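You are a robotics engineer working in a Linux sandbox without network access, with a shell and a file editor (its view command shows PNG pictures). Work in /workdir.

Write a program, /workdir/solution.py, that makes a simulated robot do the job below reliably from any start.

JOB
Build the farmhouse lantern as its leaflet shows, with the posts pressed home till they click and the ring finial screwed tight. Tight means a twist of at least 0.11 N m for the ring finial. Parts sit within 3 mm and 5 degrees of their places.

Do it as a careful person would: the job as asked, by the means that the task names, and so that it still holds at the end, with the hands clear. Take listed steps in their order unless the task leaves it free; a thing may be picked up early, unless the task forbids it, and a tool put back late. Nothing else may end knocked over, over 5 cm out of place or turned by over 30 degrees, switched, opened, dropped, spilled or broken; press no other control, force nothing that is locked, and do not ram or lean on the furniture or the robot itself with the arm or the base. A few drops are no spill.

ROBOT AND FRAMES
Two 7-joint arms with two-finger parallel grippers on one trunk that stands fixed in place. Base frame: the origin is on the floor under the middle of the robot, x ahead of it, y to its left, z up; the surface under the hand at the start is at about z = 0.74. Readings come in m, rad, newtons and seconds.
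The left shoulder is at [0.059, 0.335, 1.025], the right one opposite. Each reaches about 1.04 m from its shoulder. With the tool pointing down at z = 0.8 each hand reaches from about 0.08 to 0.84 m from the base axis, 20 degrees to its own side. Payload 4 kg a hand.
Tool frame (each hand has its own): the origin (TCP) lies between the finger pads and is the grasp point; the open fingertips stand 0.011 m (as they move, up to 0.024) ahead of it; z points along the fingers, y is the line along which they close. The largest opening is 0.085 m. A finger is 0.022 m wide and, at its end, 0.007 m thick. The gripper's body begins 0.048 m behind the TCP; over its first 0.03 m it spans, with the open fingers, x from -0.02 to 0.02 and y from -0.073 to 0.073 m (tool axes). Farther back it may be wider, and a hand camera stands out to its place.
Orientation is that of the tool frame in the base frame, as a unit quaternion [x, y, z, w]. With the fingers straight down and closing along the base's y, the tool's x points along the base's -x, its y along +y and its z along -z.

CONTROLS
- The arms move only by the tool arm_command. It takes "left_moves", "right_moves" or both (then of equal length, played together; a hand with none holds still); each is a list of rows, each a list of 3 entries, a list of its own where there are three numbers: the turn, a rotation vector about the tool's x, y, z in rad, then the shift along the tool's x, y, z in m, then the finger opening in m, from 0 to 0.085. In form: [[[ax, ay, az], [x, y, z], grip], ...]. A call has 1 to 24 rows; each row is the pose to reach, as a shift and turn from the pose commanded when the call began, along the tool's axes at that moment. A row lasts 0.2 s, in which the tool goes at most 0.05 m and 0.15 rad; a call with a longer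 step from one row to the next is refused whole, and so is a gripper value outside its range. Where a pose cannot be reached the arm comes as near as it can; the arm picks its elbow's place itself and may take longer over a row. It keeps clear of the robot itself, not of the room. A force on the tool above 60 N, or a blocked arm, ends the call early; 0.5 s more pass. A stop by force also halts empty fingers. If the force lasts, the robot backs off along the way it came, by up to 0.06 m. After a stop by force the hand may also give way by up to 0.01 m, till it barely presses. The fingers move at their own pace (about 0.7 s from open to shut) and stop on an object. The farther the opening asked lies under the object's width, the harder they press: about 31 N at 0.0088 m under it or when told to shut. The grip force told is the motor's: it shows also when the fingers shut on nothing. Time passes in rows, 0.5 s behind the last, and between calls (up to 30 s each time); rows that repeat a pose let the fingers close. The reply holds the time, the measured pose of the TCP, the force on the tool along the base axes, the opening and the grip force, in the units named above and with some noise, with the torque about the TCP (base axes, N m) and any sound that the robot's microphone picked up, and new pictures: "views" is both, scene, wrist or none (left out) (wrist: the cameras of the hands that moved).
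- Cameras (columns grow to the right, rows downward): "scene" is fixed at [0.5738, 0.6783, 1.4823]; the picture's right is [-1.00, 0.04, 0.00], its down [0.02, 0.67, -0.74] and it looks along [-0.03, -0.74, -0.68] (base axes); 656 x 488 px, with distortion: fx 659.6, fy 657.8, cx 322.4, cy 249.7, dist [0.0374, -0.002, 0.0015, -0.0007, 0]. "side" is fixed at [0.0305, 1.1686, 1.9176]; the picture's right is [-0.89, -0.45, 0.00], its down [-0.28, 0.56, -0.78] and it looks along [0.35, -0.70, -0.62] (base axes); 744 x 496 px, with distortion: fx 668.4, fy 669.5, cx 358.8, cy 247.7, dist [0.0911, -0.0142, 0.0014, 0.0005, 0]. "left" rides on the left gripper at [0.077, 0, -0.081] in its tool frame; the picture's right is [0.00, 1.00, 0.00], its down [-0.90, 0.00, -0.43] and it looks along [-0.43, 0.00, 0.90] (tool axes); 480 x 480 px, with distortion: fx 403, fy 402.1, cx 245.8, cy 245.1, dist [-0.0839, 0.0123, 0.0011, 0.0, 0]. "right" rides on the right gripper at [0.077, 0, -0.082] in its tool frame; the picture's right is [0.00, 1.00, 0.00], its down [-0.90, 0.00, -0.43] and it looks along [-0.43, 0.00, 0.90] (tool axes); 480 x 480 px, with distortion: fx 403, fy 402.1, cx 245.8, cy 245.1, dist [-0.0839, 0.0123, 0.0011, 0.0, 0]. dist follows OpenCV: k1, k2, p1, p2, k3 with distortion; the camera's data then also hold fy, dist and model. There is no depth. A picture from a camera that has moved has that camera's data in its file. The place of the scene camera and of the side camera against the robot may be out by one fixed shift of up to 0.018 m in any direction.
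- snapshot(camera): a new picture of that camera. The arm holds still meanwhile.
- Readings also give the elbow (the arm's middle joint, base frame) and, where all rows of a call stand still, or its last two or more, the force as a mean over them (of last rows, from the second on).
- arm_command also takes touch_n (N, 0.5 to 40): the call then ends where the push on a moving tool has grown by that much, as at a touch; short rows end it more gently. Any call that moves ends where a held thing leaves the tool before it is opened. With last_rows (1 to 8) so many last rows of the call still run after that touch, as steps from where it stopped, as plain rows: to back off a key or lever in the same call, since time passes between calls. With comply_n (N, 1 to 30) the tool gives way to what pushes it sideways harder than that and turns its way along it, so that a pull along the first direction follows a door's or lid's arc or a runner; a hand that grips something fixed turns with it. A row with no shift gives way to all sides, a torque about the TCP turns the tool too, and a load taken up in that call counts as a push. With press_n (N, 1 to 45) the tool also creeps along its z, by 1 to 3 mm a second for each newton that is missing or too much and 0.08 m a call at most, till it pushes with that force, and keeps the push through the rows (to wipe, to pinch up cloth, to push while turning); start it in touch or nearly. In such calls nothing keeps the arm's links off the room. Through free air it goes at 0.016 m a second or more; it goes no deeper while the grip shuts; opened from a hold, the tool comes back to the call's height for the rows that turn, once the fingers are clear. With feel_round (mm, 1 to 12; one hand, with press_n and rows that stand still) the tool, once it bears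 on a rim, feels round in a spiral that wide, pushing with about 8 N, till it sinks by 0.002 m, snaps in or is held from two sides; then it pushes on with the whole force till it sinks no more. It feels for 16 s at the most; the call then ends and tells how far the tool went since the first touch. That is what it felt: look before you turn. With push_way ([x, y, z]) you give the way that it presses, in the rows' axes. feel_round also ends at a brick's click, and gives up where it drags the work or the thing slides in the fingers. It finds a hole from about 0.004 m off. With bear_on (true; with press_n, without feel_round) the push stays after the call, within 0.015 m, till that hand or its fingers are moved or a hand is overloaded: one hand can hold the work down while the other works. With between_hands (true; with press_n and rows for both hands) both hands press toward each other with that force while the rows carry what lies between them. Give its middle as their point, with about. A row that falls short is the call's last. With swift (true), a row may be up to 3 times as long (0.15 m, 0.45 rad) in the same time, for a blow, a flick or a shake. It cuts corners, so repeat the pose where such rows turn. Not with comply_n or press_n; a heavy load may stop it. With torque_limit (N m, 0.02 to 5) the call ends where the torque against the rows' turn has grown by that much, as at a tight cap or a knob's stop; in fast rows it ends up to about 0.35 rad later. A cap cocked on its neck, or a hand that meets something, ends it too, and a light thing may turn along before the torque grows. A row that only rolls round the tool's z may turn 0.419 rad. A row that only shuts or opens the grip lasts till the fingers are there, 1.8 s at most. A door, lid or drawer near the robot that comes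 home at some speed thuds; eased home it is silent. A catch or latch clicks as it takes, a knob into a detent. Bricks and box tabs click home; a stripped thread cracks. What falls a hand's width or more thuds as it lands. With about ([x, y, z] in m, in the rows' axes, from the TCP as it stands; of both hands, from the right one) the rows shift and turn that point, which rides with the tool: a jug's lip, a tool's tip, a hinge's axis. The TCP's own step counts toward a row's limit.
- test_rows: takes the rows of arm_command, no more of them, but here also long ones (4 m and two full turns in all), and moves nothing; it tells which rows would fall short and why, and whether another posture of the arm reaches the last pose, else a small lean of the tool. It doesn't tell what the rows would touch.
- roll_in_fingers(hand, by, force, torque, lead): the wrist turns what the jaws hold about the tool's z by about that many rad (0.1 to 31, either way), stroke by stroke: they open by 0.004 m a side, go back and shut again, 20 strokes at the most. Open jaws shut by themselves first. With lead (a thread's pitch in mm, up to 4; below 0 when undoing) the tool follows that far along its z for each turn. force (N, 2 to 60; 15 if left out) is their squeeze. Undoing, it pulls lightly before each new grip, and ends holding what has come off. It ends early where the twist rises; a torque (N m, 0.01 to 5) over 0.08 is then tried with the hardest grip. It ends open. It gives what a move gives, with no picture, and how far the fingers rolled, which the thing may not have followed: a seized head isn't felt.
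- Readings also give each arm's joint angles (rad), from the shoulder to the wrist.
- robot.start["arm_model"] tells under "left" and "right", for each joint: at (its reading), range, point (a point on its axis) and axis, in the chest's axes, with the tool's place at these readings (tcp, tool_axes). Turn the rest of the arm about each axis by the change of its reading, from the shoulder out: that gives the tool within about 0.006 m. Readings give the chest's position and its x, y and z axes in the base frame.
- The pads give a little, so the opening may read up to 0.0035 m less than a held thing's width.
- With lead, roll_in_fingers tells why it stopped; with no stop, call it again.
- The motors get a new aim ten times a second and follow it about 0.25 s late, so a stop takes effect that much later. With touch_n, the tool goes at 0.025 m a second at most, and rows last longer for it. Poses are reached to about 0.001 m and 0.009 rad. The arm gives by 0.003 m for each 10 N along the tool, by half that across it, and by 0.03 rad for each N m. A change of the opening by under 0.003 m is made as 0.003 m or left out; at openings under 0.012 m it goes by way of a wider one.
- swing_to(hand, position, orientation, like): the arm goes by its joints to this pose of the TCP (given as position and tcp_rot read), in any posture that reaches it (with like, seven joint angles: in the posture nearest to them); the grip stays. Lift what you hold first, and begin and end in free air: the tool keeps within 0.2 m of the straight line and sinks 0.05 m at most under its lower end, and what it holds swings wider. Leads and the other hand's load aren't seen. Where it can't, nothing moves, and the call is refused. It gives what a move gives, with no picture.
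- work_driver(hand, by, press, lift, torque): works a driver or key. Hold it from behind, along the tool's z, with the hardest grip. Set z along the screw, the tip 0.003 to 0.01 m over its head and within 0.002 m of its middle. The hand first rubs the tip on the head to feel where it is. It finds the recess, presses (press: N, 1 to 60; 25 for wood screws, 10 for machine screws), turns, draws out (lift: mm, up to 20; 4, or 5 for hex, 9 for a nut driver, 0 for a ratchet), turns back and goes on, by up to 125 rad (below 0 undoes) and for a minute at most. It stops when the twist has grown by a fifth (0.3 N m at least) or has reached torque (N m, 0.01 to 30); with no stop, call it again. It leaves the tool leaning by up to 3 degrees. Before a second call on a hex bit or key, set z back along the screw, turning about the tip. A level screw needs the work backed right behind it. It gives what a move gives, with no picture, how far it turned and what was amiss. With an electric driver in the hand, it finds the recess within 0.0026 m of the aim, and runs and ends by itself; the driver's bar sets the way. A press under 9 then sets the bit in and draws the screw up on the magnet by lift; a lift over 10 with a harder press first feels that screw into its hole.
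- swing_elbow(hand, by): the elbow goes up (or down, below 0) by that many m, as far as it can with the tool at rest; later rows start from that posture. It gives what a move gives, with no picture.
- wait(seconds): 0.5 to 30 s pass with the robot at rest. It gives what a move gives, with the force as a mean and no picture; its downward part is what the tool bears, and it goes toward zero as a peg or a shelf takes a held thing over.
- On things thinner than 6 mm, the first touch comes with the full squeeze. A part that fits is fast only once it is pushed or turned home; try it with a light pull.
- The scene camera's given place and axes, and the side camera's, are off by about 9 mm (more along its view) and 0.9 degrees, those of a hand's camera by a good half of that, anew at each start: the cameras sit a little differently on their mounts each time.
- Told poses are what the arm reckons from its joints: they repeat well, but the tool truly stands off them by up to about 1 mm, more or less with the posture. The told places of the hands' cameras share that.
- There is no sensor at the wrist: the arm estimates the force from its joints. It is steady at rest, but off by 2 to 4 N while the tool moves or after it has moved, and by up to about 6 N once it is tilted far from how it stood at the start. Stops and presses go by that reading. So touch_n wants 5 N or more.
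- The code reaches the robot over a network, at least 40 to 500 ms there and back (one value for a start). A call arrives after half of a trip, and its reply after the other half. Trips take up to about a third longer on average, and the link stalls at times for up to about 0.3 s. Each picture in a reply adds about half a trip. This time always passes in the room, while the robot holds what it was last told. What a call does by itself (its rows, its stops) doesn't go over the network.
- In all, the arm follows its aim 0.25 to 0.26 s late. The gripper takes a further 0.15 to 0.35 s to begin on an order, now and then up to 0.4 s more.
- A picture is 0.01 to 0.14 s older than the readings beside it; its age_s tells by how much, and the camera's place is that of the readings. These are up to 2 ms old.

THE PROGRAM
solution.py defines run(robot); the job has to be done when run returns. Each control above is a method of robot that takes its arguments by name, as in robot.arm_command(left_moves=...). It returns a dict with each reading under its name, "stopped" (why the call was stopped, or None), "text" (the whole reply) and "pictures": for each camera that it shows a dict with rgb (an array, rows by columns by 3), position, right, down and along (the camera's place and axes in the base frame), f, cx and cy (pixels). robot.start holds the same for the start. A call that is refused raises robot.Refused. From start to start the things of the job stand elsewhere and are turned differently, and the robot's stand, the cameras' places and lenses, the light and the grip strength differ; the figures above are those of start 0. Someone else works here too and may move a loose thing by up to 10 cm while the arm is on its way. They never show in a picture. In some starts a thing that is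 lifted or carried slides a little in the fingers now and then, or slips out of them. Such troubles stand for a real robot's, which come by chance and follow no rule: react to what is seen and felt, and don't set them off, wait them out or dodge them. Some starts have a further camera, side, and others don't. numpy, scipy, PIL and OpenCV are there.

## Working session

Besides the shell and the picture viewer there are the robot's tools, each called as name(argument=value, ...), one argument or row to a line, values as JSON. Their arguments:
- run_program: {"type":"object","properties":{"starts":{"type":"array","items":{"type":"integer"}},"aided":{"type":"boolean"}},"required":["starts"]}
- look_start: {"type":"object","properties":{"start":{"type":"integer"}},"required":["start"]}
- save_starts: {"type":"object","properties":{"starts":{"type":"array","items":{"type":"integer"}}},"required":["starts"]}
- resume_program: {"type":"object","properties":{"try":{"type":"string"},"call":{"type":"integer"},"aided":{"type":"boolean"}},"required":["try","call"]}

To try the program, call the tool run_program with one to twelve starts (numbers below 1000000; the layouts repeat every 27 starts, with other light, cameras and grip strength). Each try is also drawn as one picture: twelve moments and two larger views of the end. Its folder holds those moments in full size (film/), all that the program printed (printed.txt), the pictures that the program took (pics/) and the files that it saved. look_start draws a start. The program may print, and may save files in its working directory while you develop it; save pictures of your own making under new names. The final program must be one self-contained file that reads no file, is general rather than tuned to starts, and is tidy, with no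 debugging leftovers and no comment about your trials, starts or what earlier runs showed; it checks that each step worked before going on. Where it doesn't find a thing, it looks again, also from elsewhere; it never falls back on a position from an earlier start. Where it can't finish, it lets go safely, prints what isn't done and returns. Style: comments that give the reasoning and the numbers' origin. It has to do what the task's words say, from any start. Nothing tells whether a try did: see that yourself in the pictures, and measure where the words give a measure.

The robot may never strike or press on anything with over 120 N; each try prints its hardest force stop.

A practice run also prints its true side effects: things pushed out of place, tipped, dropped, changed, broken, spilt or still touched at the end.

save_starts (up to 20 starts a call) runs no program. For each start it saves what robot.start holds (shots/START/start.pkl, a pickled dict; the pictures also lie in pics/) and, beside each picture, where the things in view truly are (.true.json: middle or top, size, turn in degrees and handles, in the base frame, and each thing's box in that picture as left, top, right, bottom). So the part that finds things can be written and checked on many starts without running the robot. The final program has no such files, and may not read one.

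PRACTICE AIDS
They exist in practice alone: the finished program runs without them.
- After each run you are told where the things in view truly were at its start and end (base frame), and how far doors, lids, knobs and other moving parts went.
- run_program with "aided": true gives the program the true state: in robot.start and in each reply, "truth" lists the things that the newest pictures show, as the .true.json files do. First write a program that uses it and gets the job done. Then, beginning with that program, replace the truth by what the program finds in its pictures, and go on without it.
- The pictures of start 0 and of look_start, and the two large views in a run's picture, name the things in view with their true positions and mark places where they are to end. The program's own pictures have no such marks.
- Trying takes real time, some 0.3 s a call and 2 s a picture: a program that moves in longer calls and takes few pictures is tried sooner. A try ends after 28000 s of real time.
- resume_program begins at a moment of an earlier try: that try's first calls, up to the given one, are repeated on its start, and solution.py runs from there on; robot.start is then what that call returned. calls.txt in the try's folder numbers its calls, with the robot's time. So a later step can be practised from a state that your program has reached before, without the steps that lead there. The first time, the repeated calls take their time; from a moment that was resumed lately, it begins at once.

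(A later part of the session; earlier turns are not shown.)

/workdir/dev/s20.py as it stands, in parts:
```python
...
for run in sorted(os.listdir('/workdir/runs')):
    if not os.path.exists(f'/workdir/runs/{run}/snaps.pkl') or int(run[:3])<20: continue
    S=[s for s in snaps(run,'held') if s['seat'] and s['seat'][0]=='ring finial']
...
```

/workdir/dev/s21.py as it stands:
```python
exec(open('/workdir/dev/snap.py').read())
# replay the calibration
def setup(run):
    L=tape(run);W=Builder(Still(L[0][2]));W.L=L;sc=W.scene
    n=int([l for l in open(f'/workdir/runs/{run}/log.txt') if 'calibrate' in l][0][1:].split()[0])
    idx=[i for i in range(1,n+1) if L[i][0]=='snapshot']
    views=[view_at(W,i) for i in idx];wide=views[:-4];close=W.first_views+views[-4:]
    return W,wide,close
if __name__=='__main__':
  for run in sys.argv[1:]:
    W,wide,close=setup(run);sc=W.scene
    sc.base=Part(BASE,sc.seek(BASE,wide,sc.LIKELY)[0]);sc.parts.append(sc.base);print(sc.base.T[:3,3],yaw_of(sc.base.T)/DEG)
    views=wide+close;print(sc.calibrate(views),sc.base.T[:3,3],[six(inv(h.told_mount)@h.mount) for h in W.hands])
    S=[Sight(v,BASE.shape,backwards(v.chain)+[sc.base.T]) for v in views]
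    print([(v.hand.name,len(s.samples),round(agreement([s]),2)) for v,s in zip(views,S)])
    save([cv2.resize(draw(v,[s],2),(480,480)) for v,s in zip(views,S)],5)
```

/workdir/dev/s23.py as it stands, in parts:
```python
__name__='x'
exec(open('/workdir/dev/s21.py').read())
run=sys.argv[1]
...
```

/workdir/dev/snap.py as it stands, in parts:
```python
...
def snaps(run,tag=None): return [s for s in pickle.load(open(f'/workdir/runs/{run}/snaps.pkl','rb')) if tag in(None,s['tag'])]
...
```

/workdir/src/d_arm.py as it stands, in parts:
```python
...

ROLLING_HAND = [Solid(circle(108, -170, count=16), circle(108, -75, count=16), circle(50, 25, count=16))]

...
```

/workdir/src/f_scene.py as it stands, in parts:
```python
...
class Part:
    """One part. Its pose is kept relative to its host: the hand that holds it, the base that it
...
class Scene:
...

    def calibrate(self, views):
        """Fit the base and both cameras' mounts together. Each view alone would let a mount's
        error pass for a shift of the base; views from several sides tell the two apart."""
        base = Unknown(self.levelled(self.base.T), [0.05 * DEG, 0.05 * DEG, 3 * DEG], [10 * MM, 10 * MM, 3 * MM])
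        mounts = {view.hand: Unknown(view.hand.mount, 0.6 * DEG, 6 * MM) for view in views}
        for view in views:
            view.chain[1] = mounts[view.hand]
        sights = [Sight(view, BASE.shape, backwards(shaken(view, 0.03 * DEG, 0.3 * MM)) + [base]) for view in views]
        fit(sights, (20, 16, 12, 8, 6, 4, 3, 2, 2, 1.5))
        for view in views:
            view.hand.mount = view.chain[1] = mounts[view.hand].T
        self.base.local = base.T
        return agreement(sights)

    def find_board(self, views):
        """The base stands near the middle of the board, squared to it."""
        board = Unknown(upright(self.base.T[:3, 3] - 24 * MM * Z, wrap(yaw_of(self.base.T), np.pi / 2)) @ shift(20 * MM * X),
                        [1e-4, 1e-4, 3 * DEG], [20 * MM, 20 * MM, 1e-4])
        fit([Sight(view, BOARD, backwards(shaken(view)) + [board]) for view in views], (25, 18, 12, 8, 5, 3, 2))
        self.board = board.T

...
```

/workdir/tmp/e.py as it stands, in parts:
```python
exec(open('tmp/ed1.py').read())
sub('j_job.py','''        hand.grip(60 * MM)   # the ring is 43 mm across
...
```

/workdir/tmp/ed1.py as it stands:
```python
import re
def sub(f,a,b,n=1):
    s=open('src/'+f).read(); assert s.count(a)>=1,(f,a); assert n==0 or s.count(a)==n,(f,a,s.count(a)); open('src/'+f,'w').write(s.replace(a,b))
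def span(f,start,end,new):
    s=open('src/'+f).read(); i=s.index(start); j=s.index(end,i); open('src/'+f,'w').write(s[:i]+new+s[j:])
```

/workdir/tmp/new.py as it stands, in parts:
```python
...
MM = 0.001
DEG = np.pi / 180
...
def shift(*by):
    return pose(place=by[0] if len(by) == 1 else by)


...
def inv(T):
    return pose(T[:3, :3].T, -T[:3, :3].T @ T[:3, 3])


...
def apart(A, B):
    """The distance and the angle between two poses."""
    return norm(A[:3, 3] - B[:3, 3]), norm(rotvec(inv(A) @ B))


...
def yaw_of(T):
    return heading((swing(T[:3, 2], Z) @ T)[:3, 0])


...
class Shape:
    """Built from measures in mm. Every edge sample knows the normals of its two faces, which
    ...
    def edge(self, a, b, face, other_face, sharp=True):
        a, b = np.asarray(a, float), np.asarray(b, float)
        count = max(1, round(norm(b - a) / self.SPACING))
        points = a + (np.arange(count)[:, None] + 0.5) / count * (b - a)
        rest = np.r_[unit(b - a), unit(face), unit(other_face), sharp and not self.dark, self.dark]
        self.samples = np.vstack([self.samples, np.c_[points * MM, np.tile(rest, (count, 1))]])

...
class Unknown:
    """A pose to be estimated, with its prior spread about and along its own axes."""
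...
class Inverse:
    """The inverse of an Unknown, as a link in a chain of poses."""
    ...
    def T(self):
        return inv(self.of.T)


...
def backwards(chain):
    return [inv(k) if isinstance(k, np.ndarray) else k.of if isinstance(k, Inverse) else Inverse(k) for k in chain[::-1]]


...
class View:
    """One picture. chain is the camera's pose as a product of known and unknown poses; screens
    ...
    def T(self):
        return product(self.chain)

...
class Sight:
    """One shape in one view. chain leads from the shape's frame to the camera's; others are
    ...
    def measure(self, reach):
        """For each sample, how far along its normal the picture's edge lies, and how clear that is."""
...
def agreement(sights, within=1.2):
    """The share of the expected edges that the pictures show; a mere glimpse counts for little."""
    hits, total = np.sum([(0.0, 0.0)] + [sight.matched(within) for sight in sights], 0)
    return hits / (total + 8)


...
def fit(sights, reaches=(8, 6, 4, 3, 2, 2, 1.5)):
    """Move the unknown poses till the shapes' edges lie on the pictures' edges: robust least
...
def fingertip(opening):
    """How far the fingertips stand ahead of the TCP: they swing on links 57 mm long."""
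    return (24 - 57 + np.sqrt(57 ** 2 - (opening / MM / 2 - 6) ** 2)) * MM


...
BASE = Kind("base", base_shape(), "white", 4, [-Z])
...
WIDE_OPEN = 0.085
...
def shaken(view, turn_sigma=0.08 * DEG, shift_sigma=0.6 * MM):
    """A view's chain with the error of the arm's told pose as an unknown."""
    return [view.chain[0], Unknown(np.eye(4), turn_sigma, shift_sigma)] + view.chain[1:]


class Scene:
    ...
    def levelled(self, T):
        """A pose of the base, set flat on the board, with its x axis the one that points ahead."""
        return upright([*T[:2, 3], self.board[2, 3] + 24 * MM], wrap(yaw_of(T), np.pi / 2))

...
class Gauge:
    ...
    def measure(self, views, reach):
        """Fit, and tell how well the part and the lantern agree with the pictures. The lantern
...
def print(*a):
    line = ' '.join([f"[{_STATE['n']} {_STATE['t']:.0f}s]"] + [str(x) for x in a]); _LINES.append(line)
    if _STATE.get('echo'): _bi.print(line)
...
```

View /workdir/tmp/a.png

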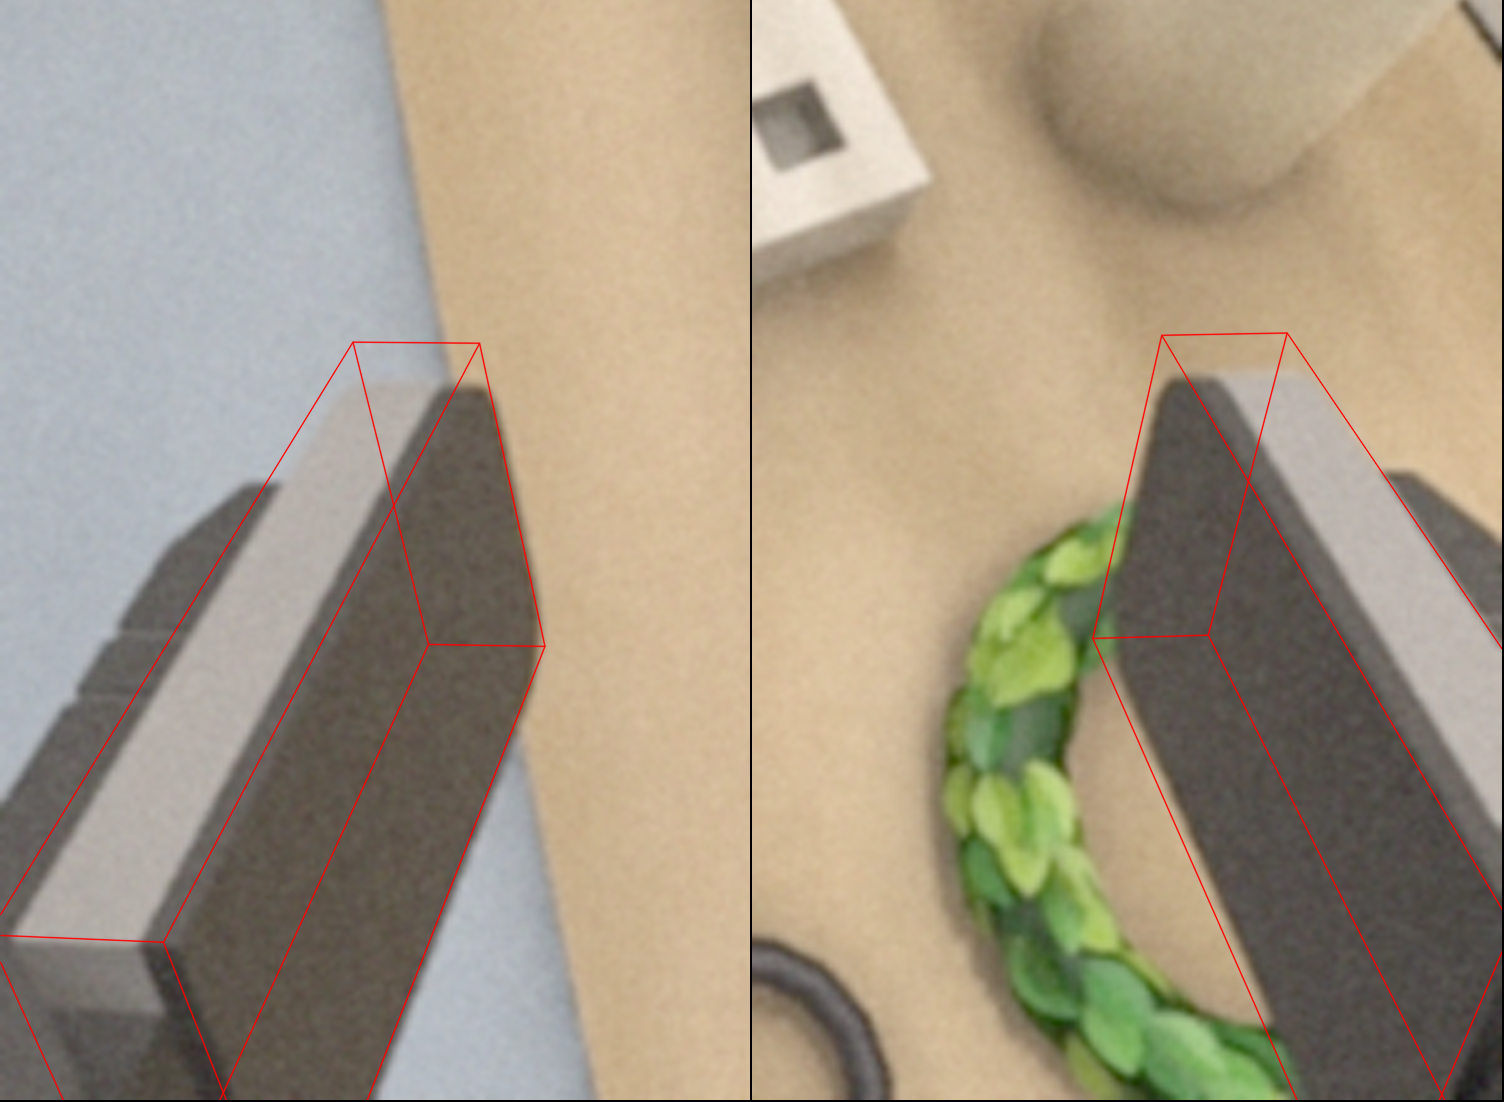

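```bash
cd /workdir && cat > dev/s24.py <<'E'
__name__='x'
exec(open('/workdir/dev/s21.py').read())
import os
def pads_shape(dt=0,dx=0,dy=1):
    s, half, tip = Shape(dark=True), WIDE_OPEN / MM / 2, fingertip(WIDE_OPEN) / MM
    for side in (1, -1):
        s.edge((-7, side*half, tip+dt), (7, side*half, tip+dt), -side*Y, Z)
        s.edge((-11+dx, side*half, tip-5), (-11+dx, side*half, tip-33), -side*Y, -X)
        s.edge((11, side*(half+dy), tip-5), (11, side*(half+dy), tip-33), X, side*Y)
    return s
def cal(W,views,T0,PADS,sig=(0.08*DEG,0.6*MM)):
    sc=W.scene
    base = Unknown(sc.levelled(T0), [0.05 * DEG, 0.05 * DEG, 3 * DEG], [10 * MM, 10 * MM, 3 * MM])
    mounts = {h: Unknown(h.told_mount, 0.6 * DEG, 6 * MM) for h in W.hands}
    for view in views: view.chain[1] = mounts[view.hand]
    ch=[shaken(view, *sig) for view in views]
    sights = [Sight(view, BASE.shape, backwards(c) + [base]) for view,c in zip(views,ch)]
    R=(20, 16, 12, 8, 6, 4, 3, 2, 2, 1.5)
    fit(sights, R)
    m0={h:mounts[h].T.copy() for h in W.hands}
    pads={h:Unknown(np.eye(4),PS[0],PS[1]) for h in W.hands}
    near=[Sight(View(v.picture,v.chain),PADS,[Inverse(mounts[v.hand]),pads[v.hand]]) for v in views]
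    fit(sights+near,R)
    return m0,mounts,pads,near,sights,base
PS=[1*DEG,5*MM]
if sys.argv[1]=='learn':
  P=pads_shape(*eval(sys.argv[2]));out=[]
  for run in sorted(os.listdir('/workdir/runs')):
    if not os.path.exists(f'/workdir/runs/{run}/snaps.pkl') or int(run[:3])<19: continue
    try: W,wide,close=setup(run)
    except Exception as e: continue
    s=snaps(run)[0];T0=s['parts'][s['base']][2]
    m0,m,pads,near,S,b=cal(W,wide+close,T0,P,(0.03*DEG,0.3*MM))
    for h in W.hands:
        n=[x for x in near if x.chain[1] is pads[h]];r=six(pads[h].T);out.append(r)
        res=[]
        for x in n: x.measure(3)
        sm=np.vstack([x.samples for x in n]);o=np.concatenate([x.offset for x in n])
        grp=np.where(np.abs(sm[:,3])>0.9,0,np.where(sm[:,0]<0,1,2))
        print(run,h.name,r.round(2),round(agreement(n),2),[round(float(np.median(o[grp==g])),2) for g in range(3)])
  out=np.array(out);print('median',np.median(out,0),'mad',1.48*np.median(np.abs(out-np.median(out,0)),0))
E
OMP_NUM_THREADS=1 python3 dev/s24.py learn "(0,0,1)"
```

```text
021_start109 left [-0.18 -0.15 -0.6   0.67  0.19  0.26] 0.78 [-0.01, 1.19, 0.04]
021_start109 right [-0.07 -0.13 -0.52  0.91  0.07  0.27] 0.78 [-0.0, 1.01, 0.04]
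021_start111 left [ 0.34 -0.22  0.81  1.7  -0.15  0.01] 0.77 [-0.03, 1.04, 0.06]
021_start111 right [-0.03 -0.29 -0.19  1.24  0.87 -0.64] 0.78 [-0.01, 1.22, 0.02]
021_start115 left [-0.29 -0.05 -0.79  1.05 -0.39 -0.35] 0.79 [0.01, 0.47, 0.03]
021_start115 right [ 0.1   0.06  0.01  1.2   0.19 -0.07] 0.82 [0.0, 1.16, 0.02]
021_start116 left [-0.14 -0.18 -0.62  1.31  0.2   0.48] 0.79 [0.01, 0.55, 0.03]
021_start116 right [ 0.35 -0.1   0.56  0.65  0.27  0.26] 0.78 [-0.03, 0.97, 0.05]
021_start120 left [ 0.18  0.17  0.7   0.63  0.13 -0.61] 0.8 [-0.01, 0.43, 0.05]
021_start120 right [ 0.23 -0.22  0.81  1.06 -0.19 -0.06] 0.76 [-0.01, 0.59, 0.05]
021_start124 left [-0.26 -0.13 -0.51  0.62  0.13  0.07] 0.78 [0.01, 0.98, 0.07]
021_start124 right [ 0.2  -0.1   0.44  0.58  0.64  0.21] 0.92 [-0.0, 0.64, 0.04]
021_start126 left [ 0.22 -0.07  0.41  1.48 -1.39 -0.75] 0.79 [0.0, 0.91, 0.1]
021_start126 right [ 0.19 -0.01  0.27  0.85  0.24 -0.75] 0.96 [0.03, 0.69, 0.07]
021_start133 left [-0.14 -0.06 -0.49  0.87 -0.08  0.76] 0.78 [0.01, 0.39, 0.02]
021_start133 right [-0.23 -0.21 -0.65  1.19  0.08  0.01] 0.76 [-0.01, 0.61, 0.05]
022_start109 left [-0.17 -0.08 -0.64 -0.15  0.13  0.51] 0.78 [-0.02, 1.11, 0.03]
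022_start109 right [ 0.14 -0.02  0.04  0.81  0.07  0.53] 0.95 [-0.0, 0.97, 0.01]
022_start111 left [ 0.38 -0.24  0.81  1.83 -0.07 -0.18] 0.77 [-0.05, 1.03, 0.05]
022_start111 right [-0.02 -0.31 -0.22  1.36  1.   -0.4 ] 0.78 [-0.02, 1.29, 0.01]
022_start116 left [-0.19 -0.22 -0.65  1.83 -0.36 -0.12] 0.79 [0.01, 0.53, 0.04]
022_start116 right [ 0.32 -0.08  0.56  0.83  0.05  0.  ] 0.78 [-0.0, 0.46, 0.06]
022_start120 left [ 0.22  0.19  0.71  0.48  0.21 -0.89] 0.8 [-0.0, 0.39, 0.05]
022_start120 right [ 0.27 -0.22  0.77  1.21  0.03  0.08] 0.76 [-0.02, 0.67, 0.02]
022_start124 left [-0.23 -0.11 -0.48  0.72  0.35  0.27] 0.78 [0.01, 0.98, 0.05]
022_start124 right [ 0.15 -0.08  0.51  0.43  0.24  0.11] 0.93 [0.01, 0.61, 0.06]
022_start133 left [-0.16 -0.13 -0.51  1.15 -0.07  0.61] 0.78 [0.03, 0.43, 0.05]
022_start133 right [-0.28 -0.2  -0.7   1.17 -0.26 -0.01] 0.77 [-0.01, 0.63, 0.04]
025_start137 left [-0.32 -0.26 -0.68  0.8   0.41  0.  ] 0.77 [-0.05, 0.66, 0.05]
025_start137 right [ 0.15  0.03  0.37  0.58  0.47 -0.19] 0.8 [0.0, 1.14, 0.03]
025_start139 left [-0.21 -0.14 -0.59  1.46  0.23 -0.24] 0.78 [-0.02, 1.08, 0.05]
025_start139 right [ 0.16 -0.06  0.89  1.08  0.16  0.36] 0.79 [-0.0, 0.54, 0.04]
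025_start140 left [-0.15 -0.29 -0.59  1.7   0.09 -0.08] 0.8 [0.0, 0.56, 0.03]
025_start140 right [-0.05 -0.19 -0.58  1.26  0.78 -0.65] 0.76 [-0.04, 1.48, 0.04]
025_start141 left [-0.32 -0.11 -0.87 -0.36 -3.87  0.01] 0.82 [0.01, 0.61, 0.42]
025_start141 right [-0.12 -0.2  -1.12  0.57 -0.06  0.24] 0.79 [0.0, 0.63, 0.02]
025_start148 left [-0.18 -0.1  -0.59  0.61 -0.14 -0.46] 0.79 [0.03, 0.46, 0.04]
025_start148 right [-0.25 -0.04 -0.74  0.83 -0.17 -0.11] 0.77 [-0.01, 0.9, 0.06]
025_start149 left [-0.09 -0.2  -0.51  0.78  1.01  0.51] 0.78 [-0.03, 0.61, 0.06]
025_start149 right [ 0.26 -0.03  0.79  0.21  0.18 -0.99] 0.8 [0.01, 1.08, 0.04]
median [-0.061 -0.121 -0.484  0.861  0.131  0.004] mad [0.293 0.113 0.445 0.424 0.286 0.381]
```

```bash
cd /workdir && sed -i 's/int(run\[:3\])<19/int(run[:3])<22/' dev/s24.py && (OMP_NUM_THREADS=1 python3 dev/s24.py learn "(0,0,0.55)" | tail -7 &  OMP_NUM_THREADS=1 python3 dev/s24.py learn "(0,0.8,0.6)" | tail -7 > tmp/o2; wait; echo; cat tmp/o2)
```

```text
025_start141 left [-0.8  -0.62 -1.84  0.15 -4.08  0.01] 0.69 [-0.02, 1.33, 0.22]
025_start141 right [-0.33 -0.59 -1.86  1.18 -0.18  0.23] 0.75 [-0.04, -0.03, 0.06]
025_start148 left [-0.4  -0.51 -1.3   1.08 -0.24 -0.41] 0.76 [-0.05, 1.07, 0.06]
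025_start148 right [-0.06 -0.03 -0.05  1.57 -0.08 -0.12] 0.57 [0.0, 1.98, 0.0]
025_start149 left [-0.32 -0.68 -1.14  1.22  0.93  0.54] 0.71 [-0.03, 1.2, 0.06]
025_start149 right [ 0.03  0.16  0.31  0.85  0.06 -0.98] 0.62 [-0.01, 2.31, 0.0]
median [-0.042 -0.321 -0.169  1.489  0.138 -0.019] mad [0.523 0.372 1.963 0.547 0.401 0.353]

025_start141 left [-0.98 -1.15 -2.2  -0.13 -4.11 -0.04] 0.56 [-0.03, -1.65, 0.39]
025_start141 right [-0.51 -1.14 -2.36  0.92 -0.22  0.24] 0.62 [-0.1, -1.77, 0.09]
025_start148 left [-0.58 -0.92 -1.83  0.82 -0.29 -0.43] 0.62 [-0.04, -1.78, 0.07]
025_start148 right [-0.59 -0.86 -2.21  1.18 -0.41  0.06] 0.65 [-0.09, -1.81, 0.03]
025_start149 left [-0.48 -0.97 -1.73  0.97  0.87  0.55] 0.61 [-0.03, -1.8, 0.09]
025_start149 right [ 0.04  0.14  0.33  0.77  0.06 -0.98] 0.6 [-0.0, -1.01, -0.01]
median [-0.044 -0.917 -0.119  1.266  0.14  -0.017] mad [0.722 0.304 2.457 0.584 0.418 0.362]
```

```bash
cd /workdir && (OMP_NUM_THREADS=1 python3 dev/s24.py learn "(0,0,1.45)" | tail -7 &  OMP_NUM_THREADS=1 python3 dev/s24.py learn "(0,0.5,1.5)" | tail -7 > tmp/o2; wait; echo; cat tmp/o2)
```

```text
025_start141 left [-0.32 -0.13 -0.57 -0.79 -3.88  0.02] 0.94 [-0.01, -0.05, -0.03]
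025_start141 right [ 0.15  0.   -0.21 -0.09  0.11  0.2 ] 0.96 [0.02, 0.11, 0.05]
025_start148 left [ 0.03  0.17 -0.02  0.1  -0.03 -0.44] 0.95 [-0.0, -0.16, -0.06]
025_start148 right [-0.03  0.03 -0.07  0.19 -0.06 -0.11] 0.97 [-0.02, -0.08, -0.06]
025_start149 left [0.18 0.03 0.14 0.28 1.11 0.49] 0.94 [0.01, -0.08, -0.06]
025_start149 right [ 0.02  0.22  0.26 -0.32  0.05 -0.99] 0.97 [-0.01, -0.06, -0.02]
median [ 0.033  0.001  0.021  0.266  0.075 -0.011] mad [0.075 0.067 0.073 0.503 0.254 0.305]

025_start141 left [-0.33 -0.14 -0.77 -0.98 -3.88  0.03] 0.93 [0.0, 0.19, 0.25]
025_start141 right [ 0.29 -0.    0.19 -0.17  0.18  0.21] 0.87 [-0.01, 0.82, 0.03]
025_start148 left [ 0.01 -0.05 -0.12 -0.09 -0.04 -0.44] 0.95 [0.0, 0.38, 0.08]
025_start148 right [-0.03 -0.03 -0.07 -0.01 -0.05 -0.1 ] 0.97 [-0.01, 0.41, 0.11]
025_start149 left [ 0.1   0.   -0.13  0.13  1.07  0.49] 0.94 [0.01, 0.33, 0.06]
025_start149 right [ 0.02  0.14  0.28 -0.43  0.06 -0.99] 0.97 [-0.01, 0.71, 0.05]
median [ 0.018 -0.092 -0.027  0.103  0.111 -0.008] mad [0.095 0.08  0.216 0.517 0.237 0.314]
```

```bash
cd /workdir && python3 - <<'E'
exec(open('tmp/ed1.py').read())
sub('d_arm.py','''ROLLING_HAND = ''','''def pads_shape():
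    """The outlines of the dark pads, 1.5 mm thick, when the fingers are wide open. Their corners are rounded."""
    s, half, tip = Shape(dark=True), WIDE_OPEN / MM / 2, fingertip(WIDE_OPEN) / MM
    for side in (1, -1):
        s.edge((-7, side * half, tip), (7, side * half, tip), -side * Y, Z)
        s.edge((-11, side * half, tip - 5), (-11, side * half, tip - 33), -side * Y, -X)
        s.edge((11, side * (half + 1.5), tip - 5), (11, side * (half + 1.5), tip - 33), X, side * Y)
    return s


PADS = pads_shape()
ROLLING_HAND = ''')
span('f_scene.py','    def calibrate(','    def find_board(','''    def calibrate(self, views):
        """Fit the base and both cameras' mounts together. Each view alone would let a mount's
        error pass for a shift of the base; views from several sides tell the two apart. From afar
        a camera's turn and shift look much the same, so then its own hand's pads join in."""
        base = Unknown(self.levelled(self.base.T), [0.05 * DEG, 0.05 * DEG, 3 * DEG], [10 * MM, 10 * MM, 3 * MM])
        mounts = {view.hand: Unknown(view.hand.mount, 0.6 * DEG, 6 * MM) for view in views}
        pads = {hand: Unknown(np.eye(4), 0.1 * DEG, 0.25 * MM) for hand in mounts}
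        for view in views:
            view.chain[1] = mounts[view.hand]
        far = [Sight(view, BASE.shape, backwards(shaken(view, 0.05 * DEG, 0.5 * MM)) + [base]) for view in views]
        fit(far, np.geomspace(20, 2, 8))
        near = [Sight(View(view.picture, view.chain), PADS, [Inverse(mounts[view.hand]), pads[view.hand]]) for view in views]
        fit(far + near, np.geomspace(24, 1.5, 12))
        for view in views:
            view.hand.mount = view.chain[1] = mounts[view.hand].T
        self.base.local = base.T
        return min(agreement(far), agreement(near))

''')
E
cat > dev/s25.py <<'E'
__name__='x'
exec(open('/workdir/dev/s21.py').read())
import os
for run in sorted(os.listdir('/workdir/runs')):
    if not os.path.exists(f'/workdir/runs/{run}/snaps.pkl') or int(run[:3])<int(sys.argv[1]): continue
    try: W,wide,close=setup(run)
    except Exception as e: continue
    s=snaps(run)[0];sc=W.scene;sc.base=Part(BASE,shift(0.004,-0.004,0)@s['parts'][s['base']][2]);sc.parts.append(sc.base)
    a=sc.calibrate(wide+close);B=sc.base.T[:3,3]*1000
    print(run,round(a,2),B.round(1),round(yaw_of(sc.base.T)/DEG,2),'change at TCP',[(six(h.mount@inv(m))).round(2) for h,m in zip(W.hands,s['mounts'])])
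E
OMP_NUM_THREADS=1 python3 dev/s25.py 21
```

```text
021_start109 0.98 [660.1 -14.5 772.8] 0.0 change at TCP [array([-0.05,  0.01, -0.02, -0.03, -0.29, -0.24]), array([-0.03,  0.03,  0.  , -0.13, -0.16, -0.25])]
021_start111 0.98 [610.8 -15.2 772.7] 0.0 change at TCP [array([ 0.01,  0.13, -0.  , -0.94,  0.17,  0.05]), array([-0.12,  0.04, -0.07, -0.52, -0.87,  0.55])]
021_start115 0.99 [ 609.9 -164.5  772.3] 0.02 change at TCP [array([ 0.06,  0.03,  0.  , -0.29,  0.28,  0.33]), array([-0.02,  0.04, -0.03, -0.33, -0.14,  0.15])]
021_start116 0.97 [660.6 -65.1 772.6] 0.01 change at TCP [array([-0.05,  0.09,  0.  , -0.58, -0.28, -0.4 ]), array([-0.04,  0.01,  0.02, -0.02, -0.18, -0.23])]
021_start120 0.95 [659.7 -14.3 772.6] 0.02 change at TCP [array([-0.01, -0.08, -0.03,  0.12, -0.03,  0.58]), array([ 0.05,  0.05, -0.01, -0.38,  0.3 ,  0.13])]
021_start124 0.97 [659.7  35.2 772.5] 0.01 change at TCP [array([-0.01,  0.01, -0.04, -0.  , -0.21, -0.09]), array([-0.06,  0.01, -0.05,  0.01, -0.51, -0.17])]
021_start126 0.98 [609.4 -65.4 772.9] -0.04 change at TCP [array([ 0.14,  0.07,  0.16, -0.79,  1.31,  0.62]), array([-0.02, -0.  ,  0.03, -0.26, -0.09,  0.7 ])]
021_start133 0.96 [ 610.1 -115.2  772.7] -0.04 change at TCP [array([-0.  ,  0.07, -0.05, -0.19, -0.01, -0.62]), array([-0.01,  0.07, -0.06, -0.4 , -0.19, -0.13])]
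022_start109 0.98 [660.1 -14.5 772.7] 0.01 change at TCP [array([-0.06, -0.08, -0.01,  0.75, -0.24, -0.45]), array([-0.02,  0.04,  0.02, -0.04, -0.05, -0.53])]
022_start111 0.98 [610.9 -15.2 772.6] 0.0 change at TCP [array([-0.01,  0.15,  0.  , -1.07,  0.11,  0.18]), array([-0.14,  0.07, -0.07, -0.65, -1.  ,  0.38])]
022_start116 0.97 [660.5 -65.2 772.5] 0.0 change at TCP [array([ 0.02,  0.16,  0.05, -1.1 ,  0.24,  0.1 ]), array([-0.01,  0.02,  0.03, -0.22,  0.02,  0.06])]
022_start120 0.95 [659.7 -14.4 772.6] 0.02 change at TCP [array([-0.04, -0.11, -0.02,  0.27, -0.11,  0.79]), array([ 0.01,  0.08, -0.02, -0.5 ,  0.08,  0.04])]
022_start124 0.97 [659.7  35.3 772.6] 0.02 change at TCP [array([-0.03,  0.02, -0.06, -0.08, -0.4 , -0.22]), array([ 0.01, -0.01, -0.04,  0.15, -0.11, -0.11])]
022_start133 0.95 [ 610.1 -115.2  772.5] -0.04 change at TCP [array([ 0.01,  0.12, -0.03, -0.45,  0.02, -0.5 ]), array([ 0.03,  0.07, -0.02, -0.39,  0.09, -0.08])]
025_start137 0.97 [ 609.9 -115.   772.5] 0.03 change at TCP [array([-0.04,  0.05, -0.05, -0.24, -0.47,  0.03]), array([-0.05, -0.03, -0.02,  0.12, -0.36,  0.18])]
025_start139 0.99 [660.2 -64.5 772.9] 0.11 change at TCP [array([-0.03,  0.11, -0.03, -0.77, -0.3 ,  0.13]), array([ 0.01,  0.05, -0.02, -0.3 , -0.02, -0.16])]
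025_start140 0.97 [660.1 -15.4 772.7] 0.01 change at TCP [array([-0.02,  0.12, -0.01, -1.04, -0.19,  0.16]), array([-0.13,  0.06, -0.06, -0.61, -0.87,  0.56])]
025_start141 0.97 [608.7 -14.5 772.2] 0.16 change at TCP [array([ 0.49,  0.03,  0.42,  0.69,  3.66, -0.18]), array([-0.12, -0.02,  0.17,  0.14, -0.1 , -0.23])]
025_start148 0.97 [659.7 -64.8 772.3] 0.01 change at TCP [array([-0.01, -0.04,  0.02,  0.03,  0.01,  0.38]), array([ 0.01,  0.01,  0.03, -0.11,  0.08,  0.13])]
025_start149 0.97 [659.4 -65.9 772.2] -0.01 change at TCP [array([-0.16,  0.04, -0.12, -0.22, -1.09, -0.3 ]), array([ 0.04, -0.09, -0.05,  0.38, -0.02,  0.75])]
```

```bash
cd /workdir && for r in runs/02[2-5]_*; do [ -f $r/log.txt ] && awk -v r=$(basename $r) '/gauge_held ring finial/{f=1} f&&/align feet|sink feet/{a[n++]=$0} f&&/gauge_free/{print r; for(i=(n>2?n-2:0);i<n;i++) print "  " a[i]; print "  " $0; f=0; n=0}' $r/log.txt; done | sed 's/ \+/ /g' | cut -c1-170
```

```text
022_start109
 [522 891s] align feet [-0.74 0.72 5.62] turn [0.52 1.18 0. ] vs truth [ 1.2 0. -0.6] tilt 1.3/2
 [525 897s] sink feet [0.15 0.94 0.52] turn [ 0.57 -0.01 -0. ]
 [529 901s] gauge_free ring finial True agree 0.87 lantern 0.88 base [ 0. 0.08 1.07 -0.41] error [ 0.09 0.02 -0. 0.07 -0.04 0.8 ] to go 6.90 yaw -62 vs truth [ 1.2 1.5 -0
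022_start111
 [554 1064s] align feet [ 0.26 -0.16 5.8 ] turn [ 0.8 0.1 -0. ] vs truth [ 0.2 -0.6 -1.1] tilt 0.9/0
 [557 1070s] sink feet [-0.35 0.66 0.56] turn [ 0.38 -0.1 0. ]
 [561 1074s] gauge_free ring finial True agree 0.88 lantern 0.87 base [0.01 0.2 0.37 0.12] error [0.26 0.05 0. 0.28 0.01 0.65] to go 6.75 yaw -48 vs truth [ 0.9 0. -0.1] 
022_start116
 [620 1126s] align feet [-0.49 -0.37 5.51] turn [-0.43 0.04 -0. ] vs truth [ 1.1 0.3 -1.9] tilt 0.4/1
 [623 1133s] sink feet [0. 0.59 0.18] turn [ 0.38 -0.13 0. ]
 [627 1136s] gauge_free ring finial True agree 0.83 lantern 0.90 base [ 0.05 0.87 0.71 -0.06] error [ 0.02 -0.44 0. 0.14 0.03 0.65] to go 6.75 yaw -45 vs truth [ 1.9 0.7 
022_start124
 [781 1612s] align feet [-0.48 0.19 5.3 ] turn [-1. 0.66 0. ] vs truth [-0.3 0.2 -0.5] tilt 1.2/2
 [784 1619s] sink feet [-0.98 0.38 0.68] turn [-0.12 0.51 0. ]
 [788 1623s] gauge_free ring finial True agree 0.83 lantern 0.86 base [ 0.03 -0.1 -0.01 -0.59] error [-0.23 -0.62 -0. 0.42 -0.19 0.44] to go 6.54 yaw 119 vs truth [-0.2 0
022_start133
 [508 936s] align feet [-0.32 -0.41 5.54] turn [ 0.39 -0.32 0. ] vs truth [ 0.7 -0.2 -1.3] tilt 0.5/1
 [511 942s] sink feet [ 0.1 -0.17 0.28] turn [ 0.2 0.28 -0. ]
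 [515 946s] gauge_free ring finial True agree 0.86 lantern 0.89 base [ 0.01 0.54 0.22 -0.53] error [ 0.04 -0.01 -0. 0.17 0.11 0.64] to go 6.74 yaw -45 vs truth [ 0.9 0.5 
025_start137
 [501 911s] align feet [-0.36 -0.22 5.79] turn [-0.05 0.17 -0. ] 
 [504 918s] sink feet [0.03 0.74 0. ] turn [0.44 0.06 0. ]
 [508 922s] gauge_free ring finial True agree 0.91 lantern 0.90 base [ 0.03 0.6 1.03 -0.46] error [-0.19 0.09 0. 0.23 -0.01 0.15] to go 6.05 yaw -46 
025_start140
 [572 1148s] align feet [-0.31 -0.16 4.85] turn [-0.12 0.06 -0. ] 
 [575 1154s] sink feet [ 0.27 0.27 -0. ] turn [ 0.42 -0.45 -0. ]
 [579 1158s] gauge_free ring finial True agree 0.86 lantern 0.90 base [ 0.08 -0.25 0.28 -0.01] error [-0.24 -0.15 0. 0.48 0.19 0.16] to go 6.06 yaw -46 
025_start141
 [574 1253s] align feet [-0.71 -0. 5.99] turn [ 0.5 -0.3 -0. ] 
 [577 1262s] sink feet [ 0.39 0.73 -0. ] turn [ 0.29 -0.17 -0. ]
 [581 1266s] gauge_free ring finial True agree 0.86 lantern 0.80 base [ 0.06 0.5 0.97 -0.44] error [-0.64 -1.34 0. 0.67 0.5 0.04] to go 5.94 yaw -30 
025_start148
 [521 1018s] align feet [-0.37 -0.5 5.18] turn [ 0.27 0.23 -0. ] 
 [524 1025s] sink feet [0.23 0.73 0.86] turn [ 0.83 -0.1 0. ]
 [528 1029s] gauge_free ring finial False agree 0.06 lantern 0.89 base [-0.02 -0.68 -0.42 0.17] error [ 0.83 -0.1 0. -0.35 0.68 0.86] to go 6.76 yaw -45 
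025_start149
 [507 1072s] align feet [-0.51 0.38 5.49] turn [0.06 0.53 0. ] 
 [510 1081s] sink feet [-0.15 0.03 0.18] turn [ 0.33 -0.1 -0. ]
 [514 1084s] gauge_free ring finial True agree 0.84 lantern 0.87 base [ 0.02 0.47 0.95 -0.24] error [ 0.32 0.01 -0. 0.15 0.04 0.03] to go 5.93 yaw -45 
```

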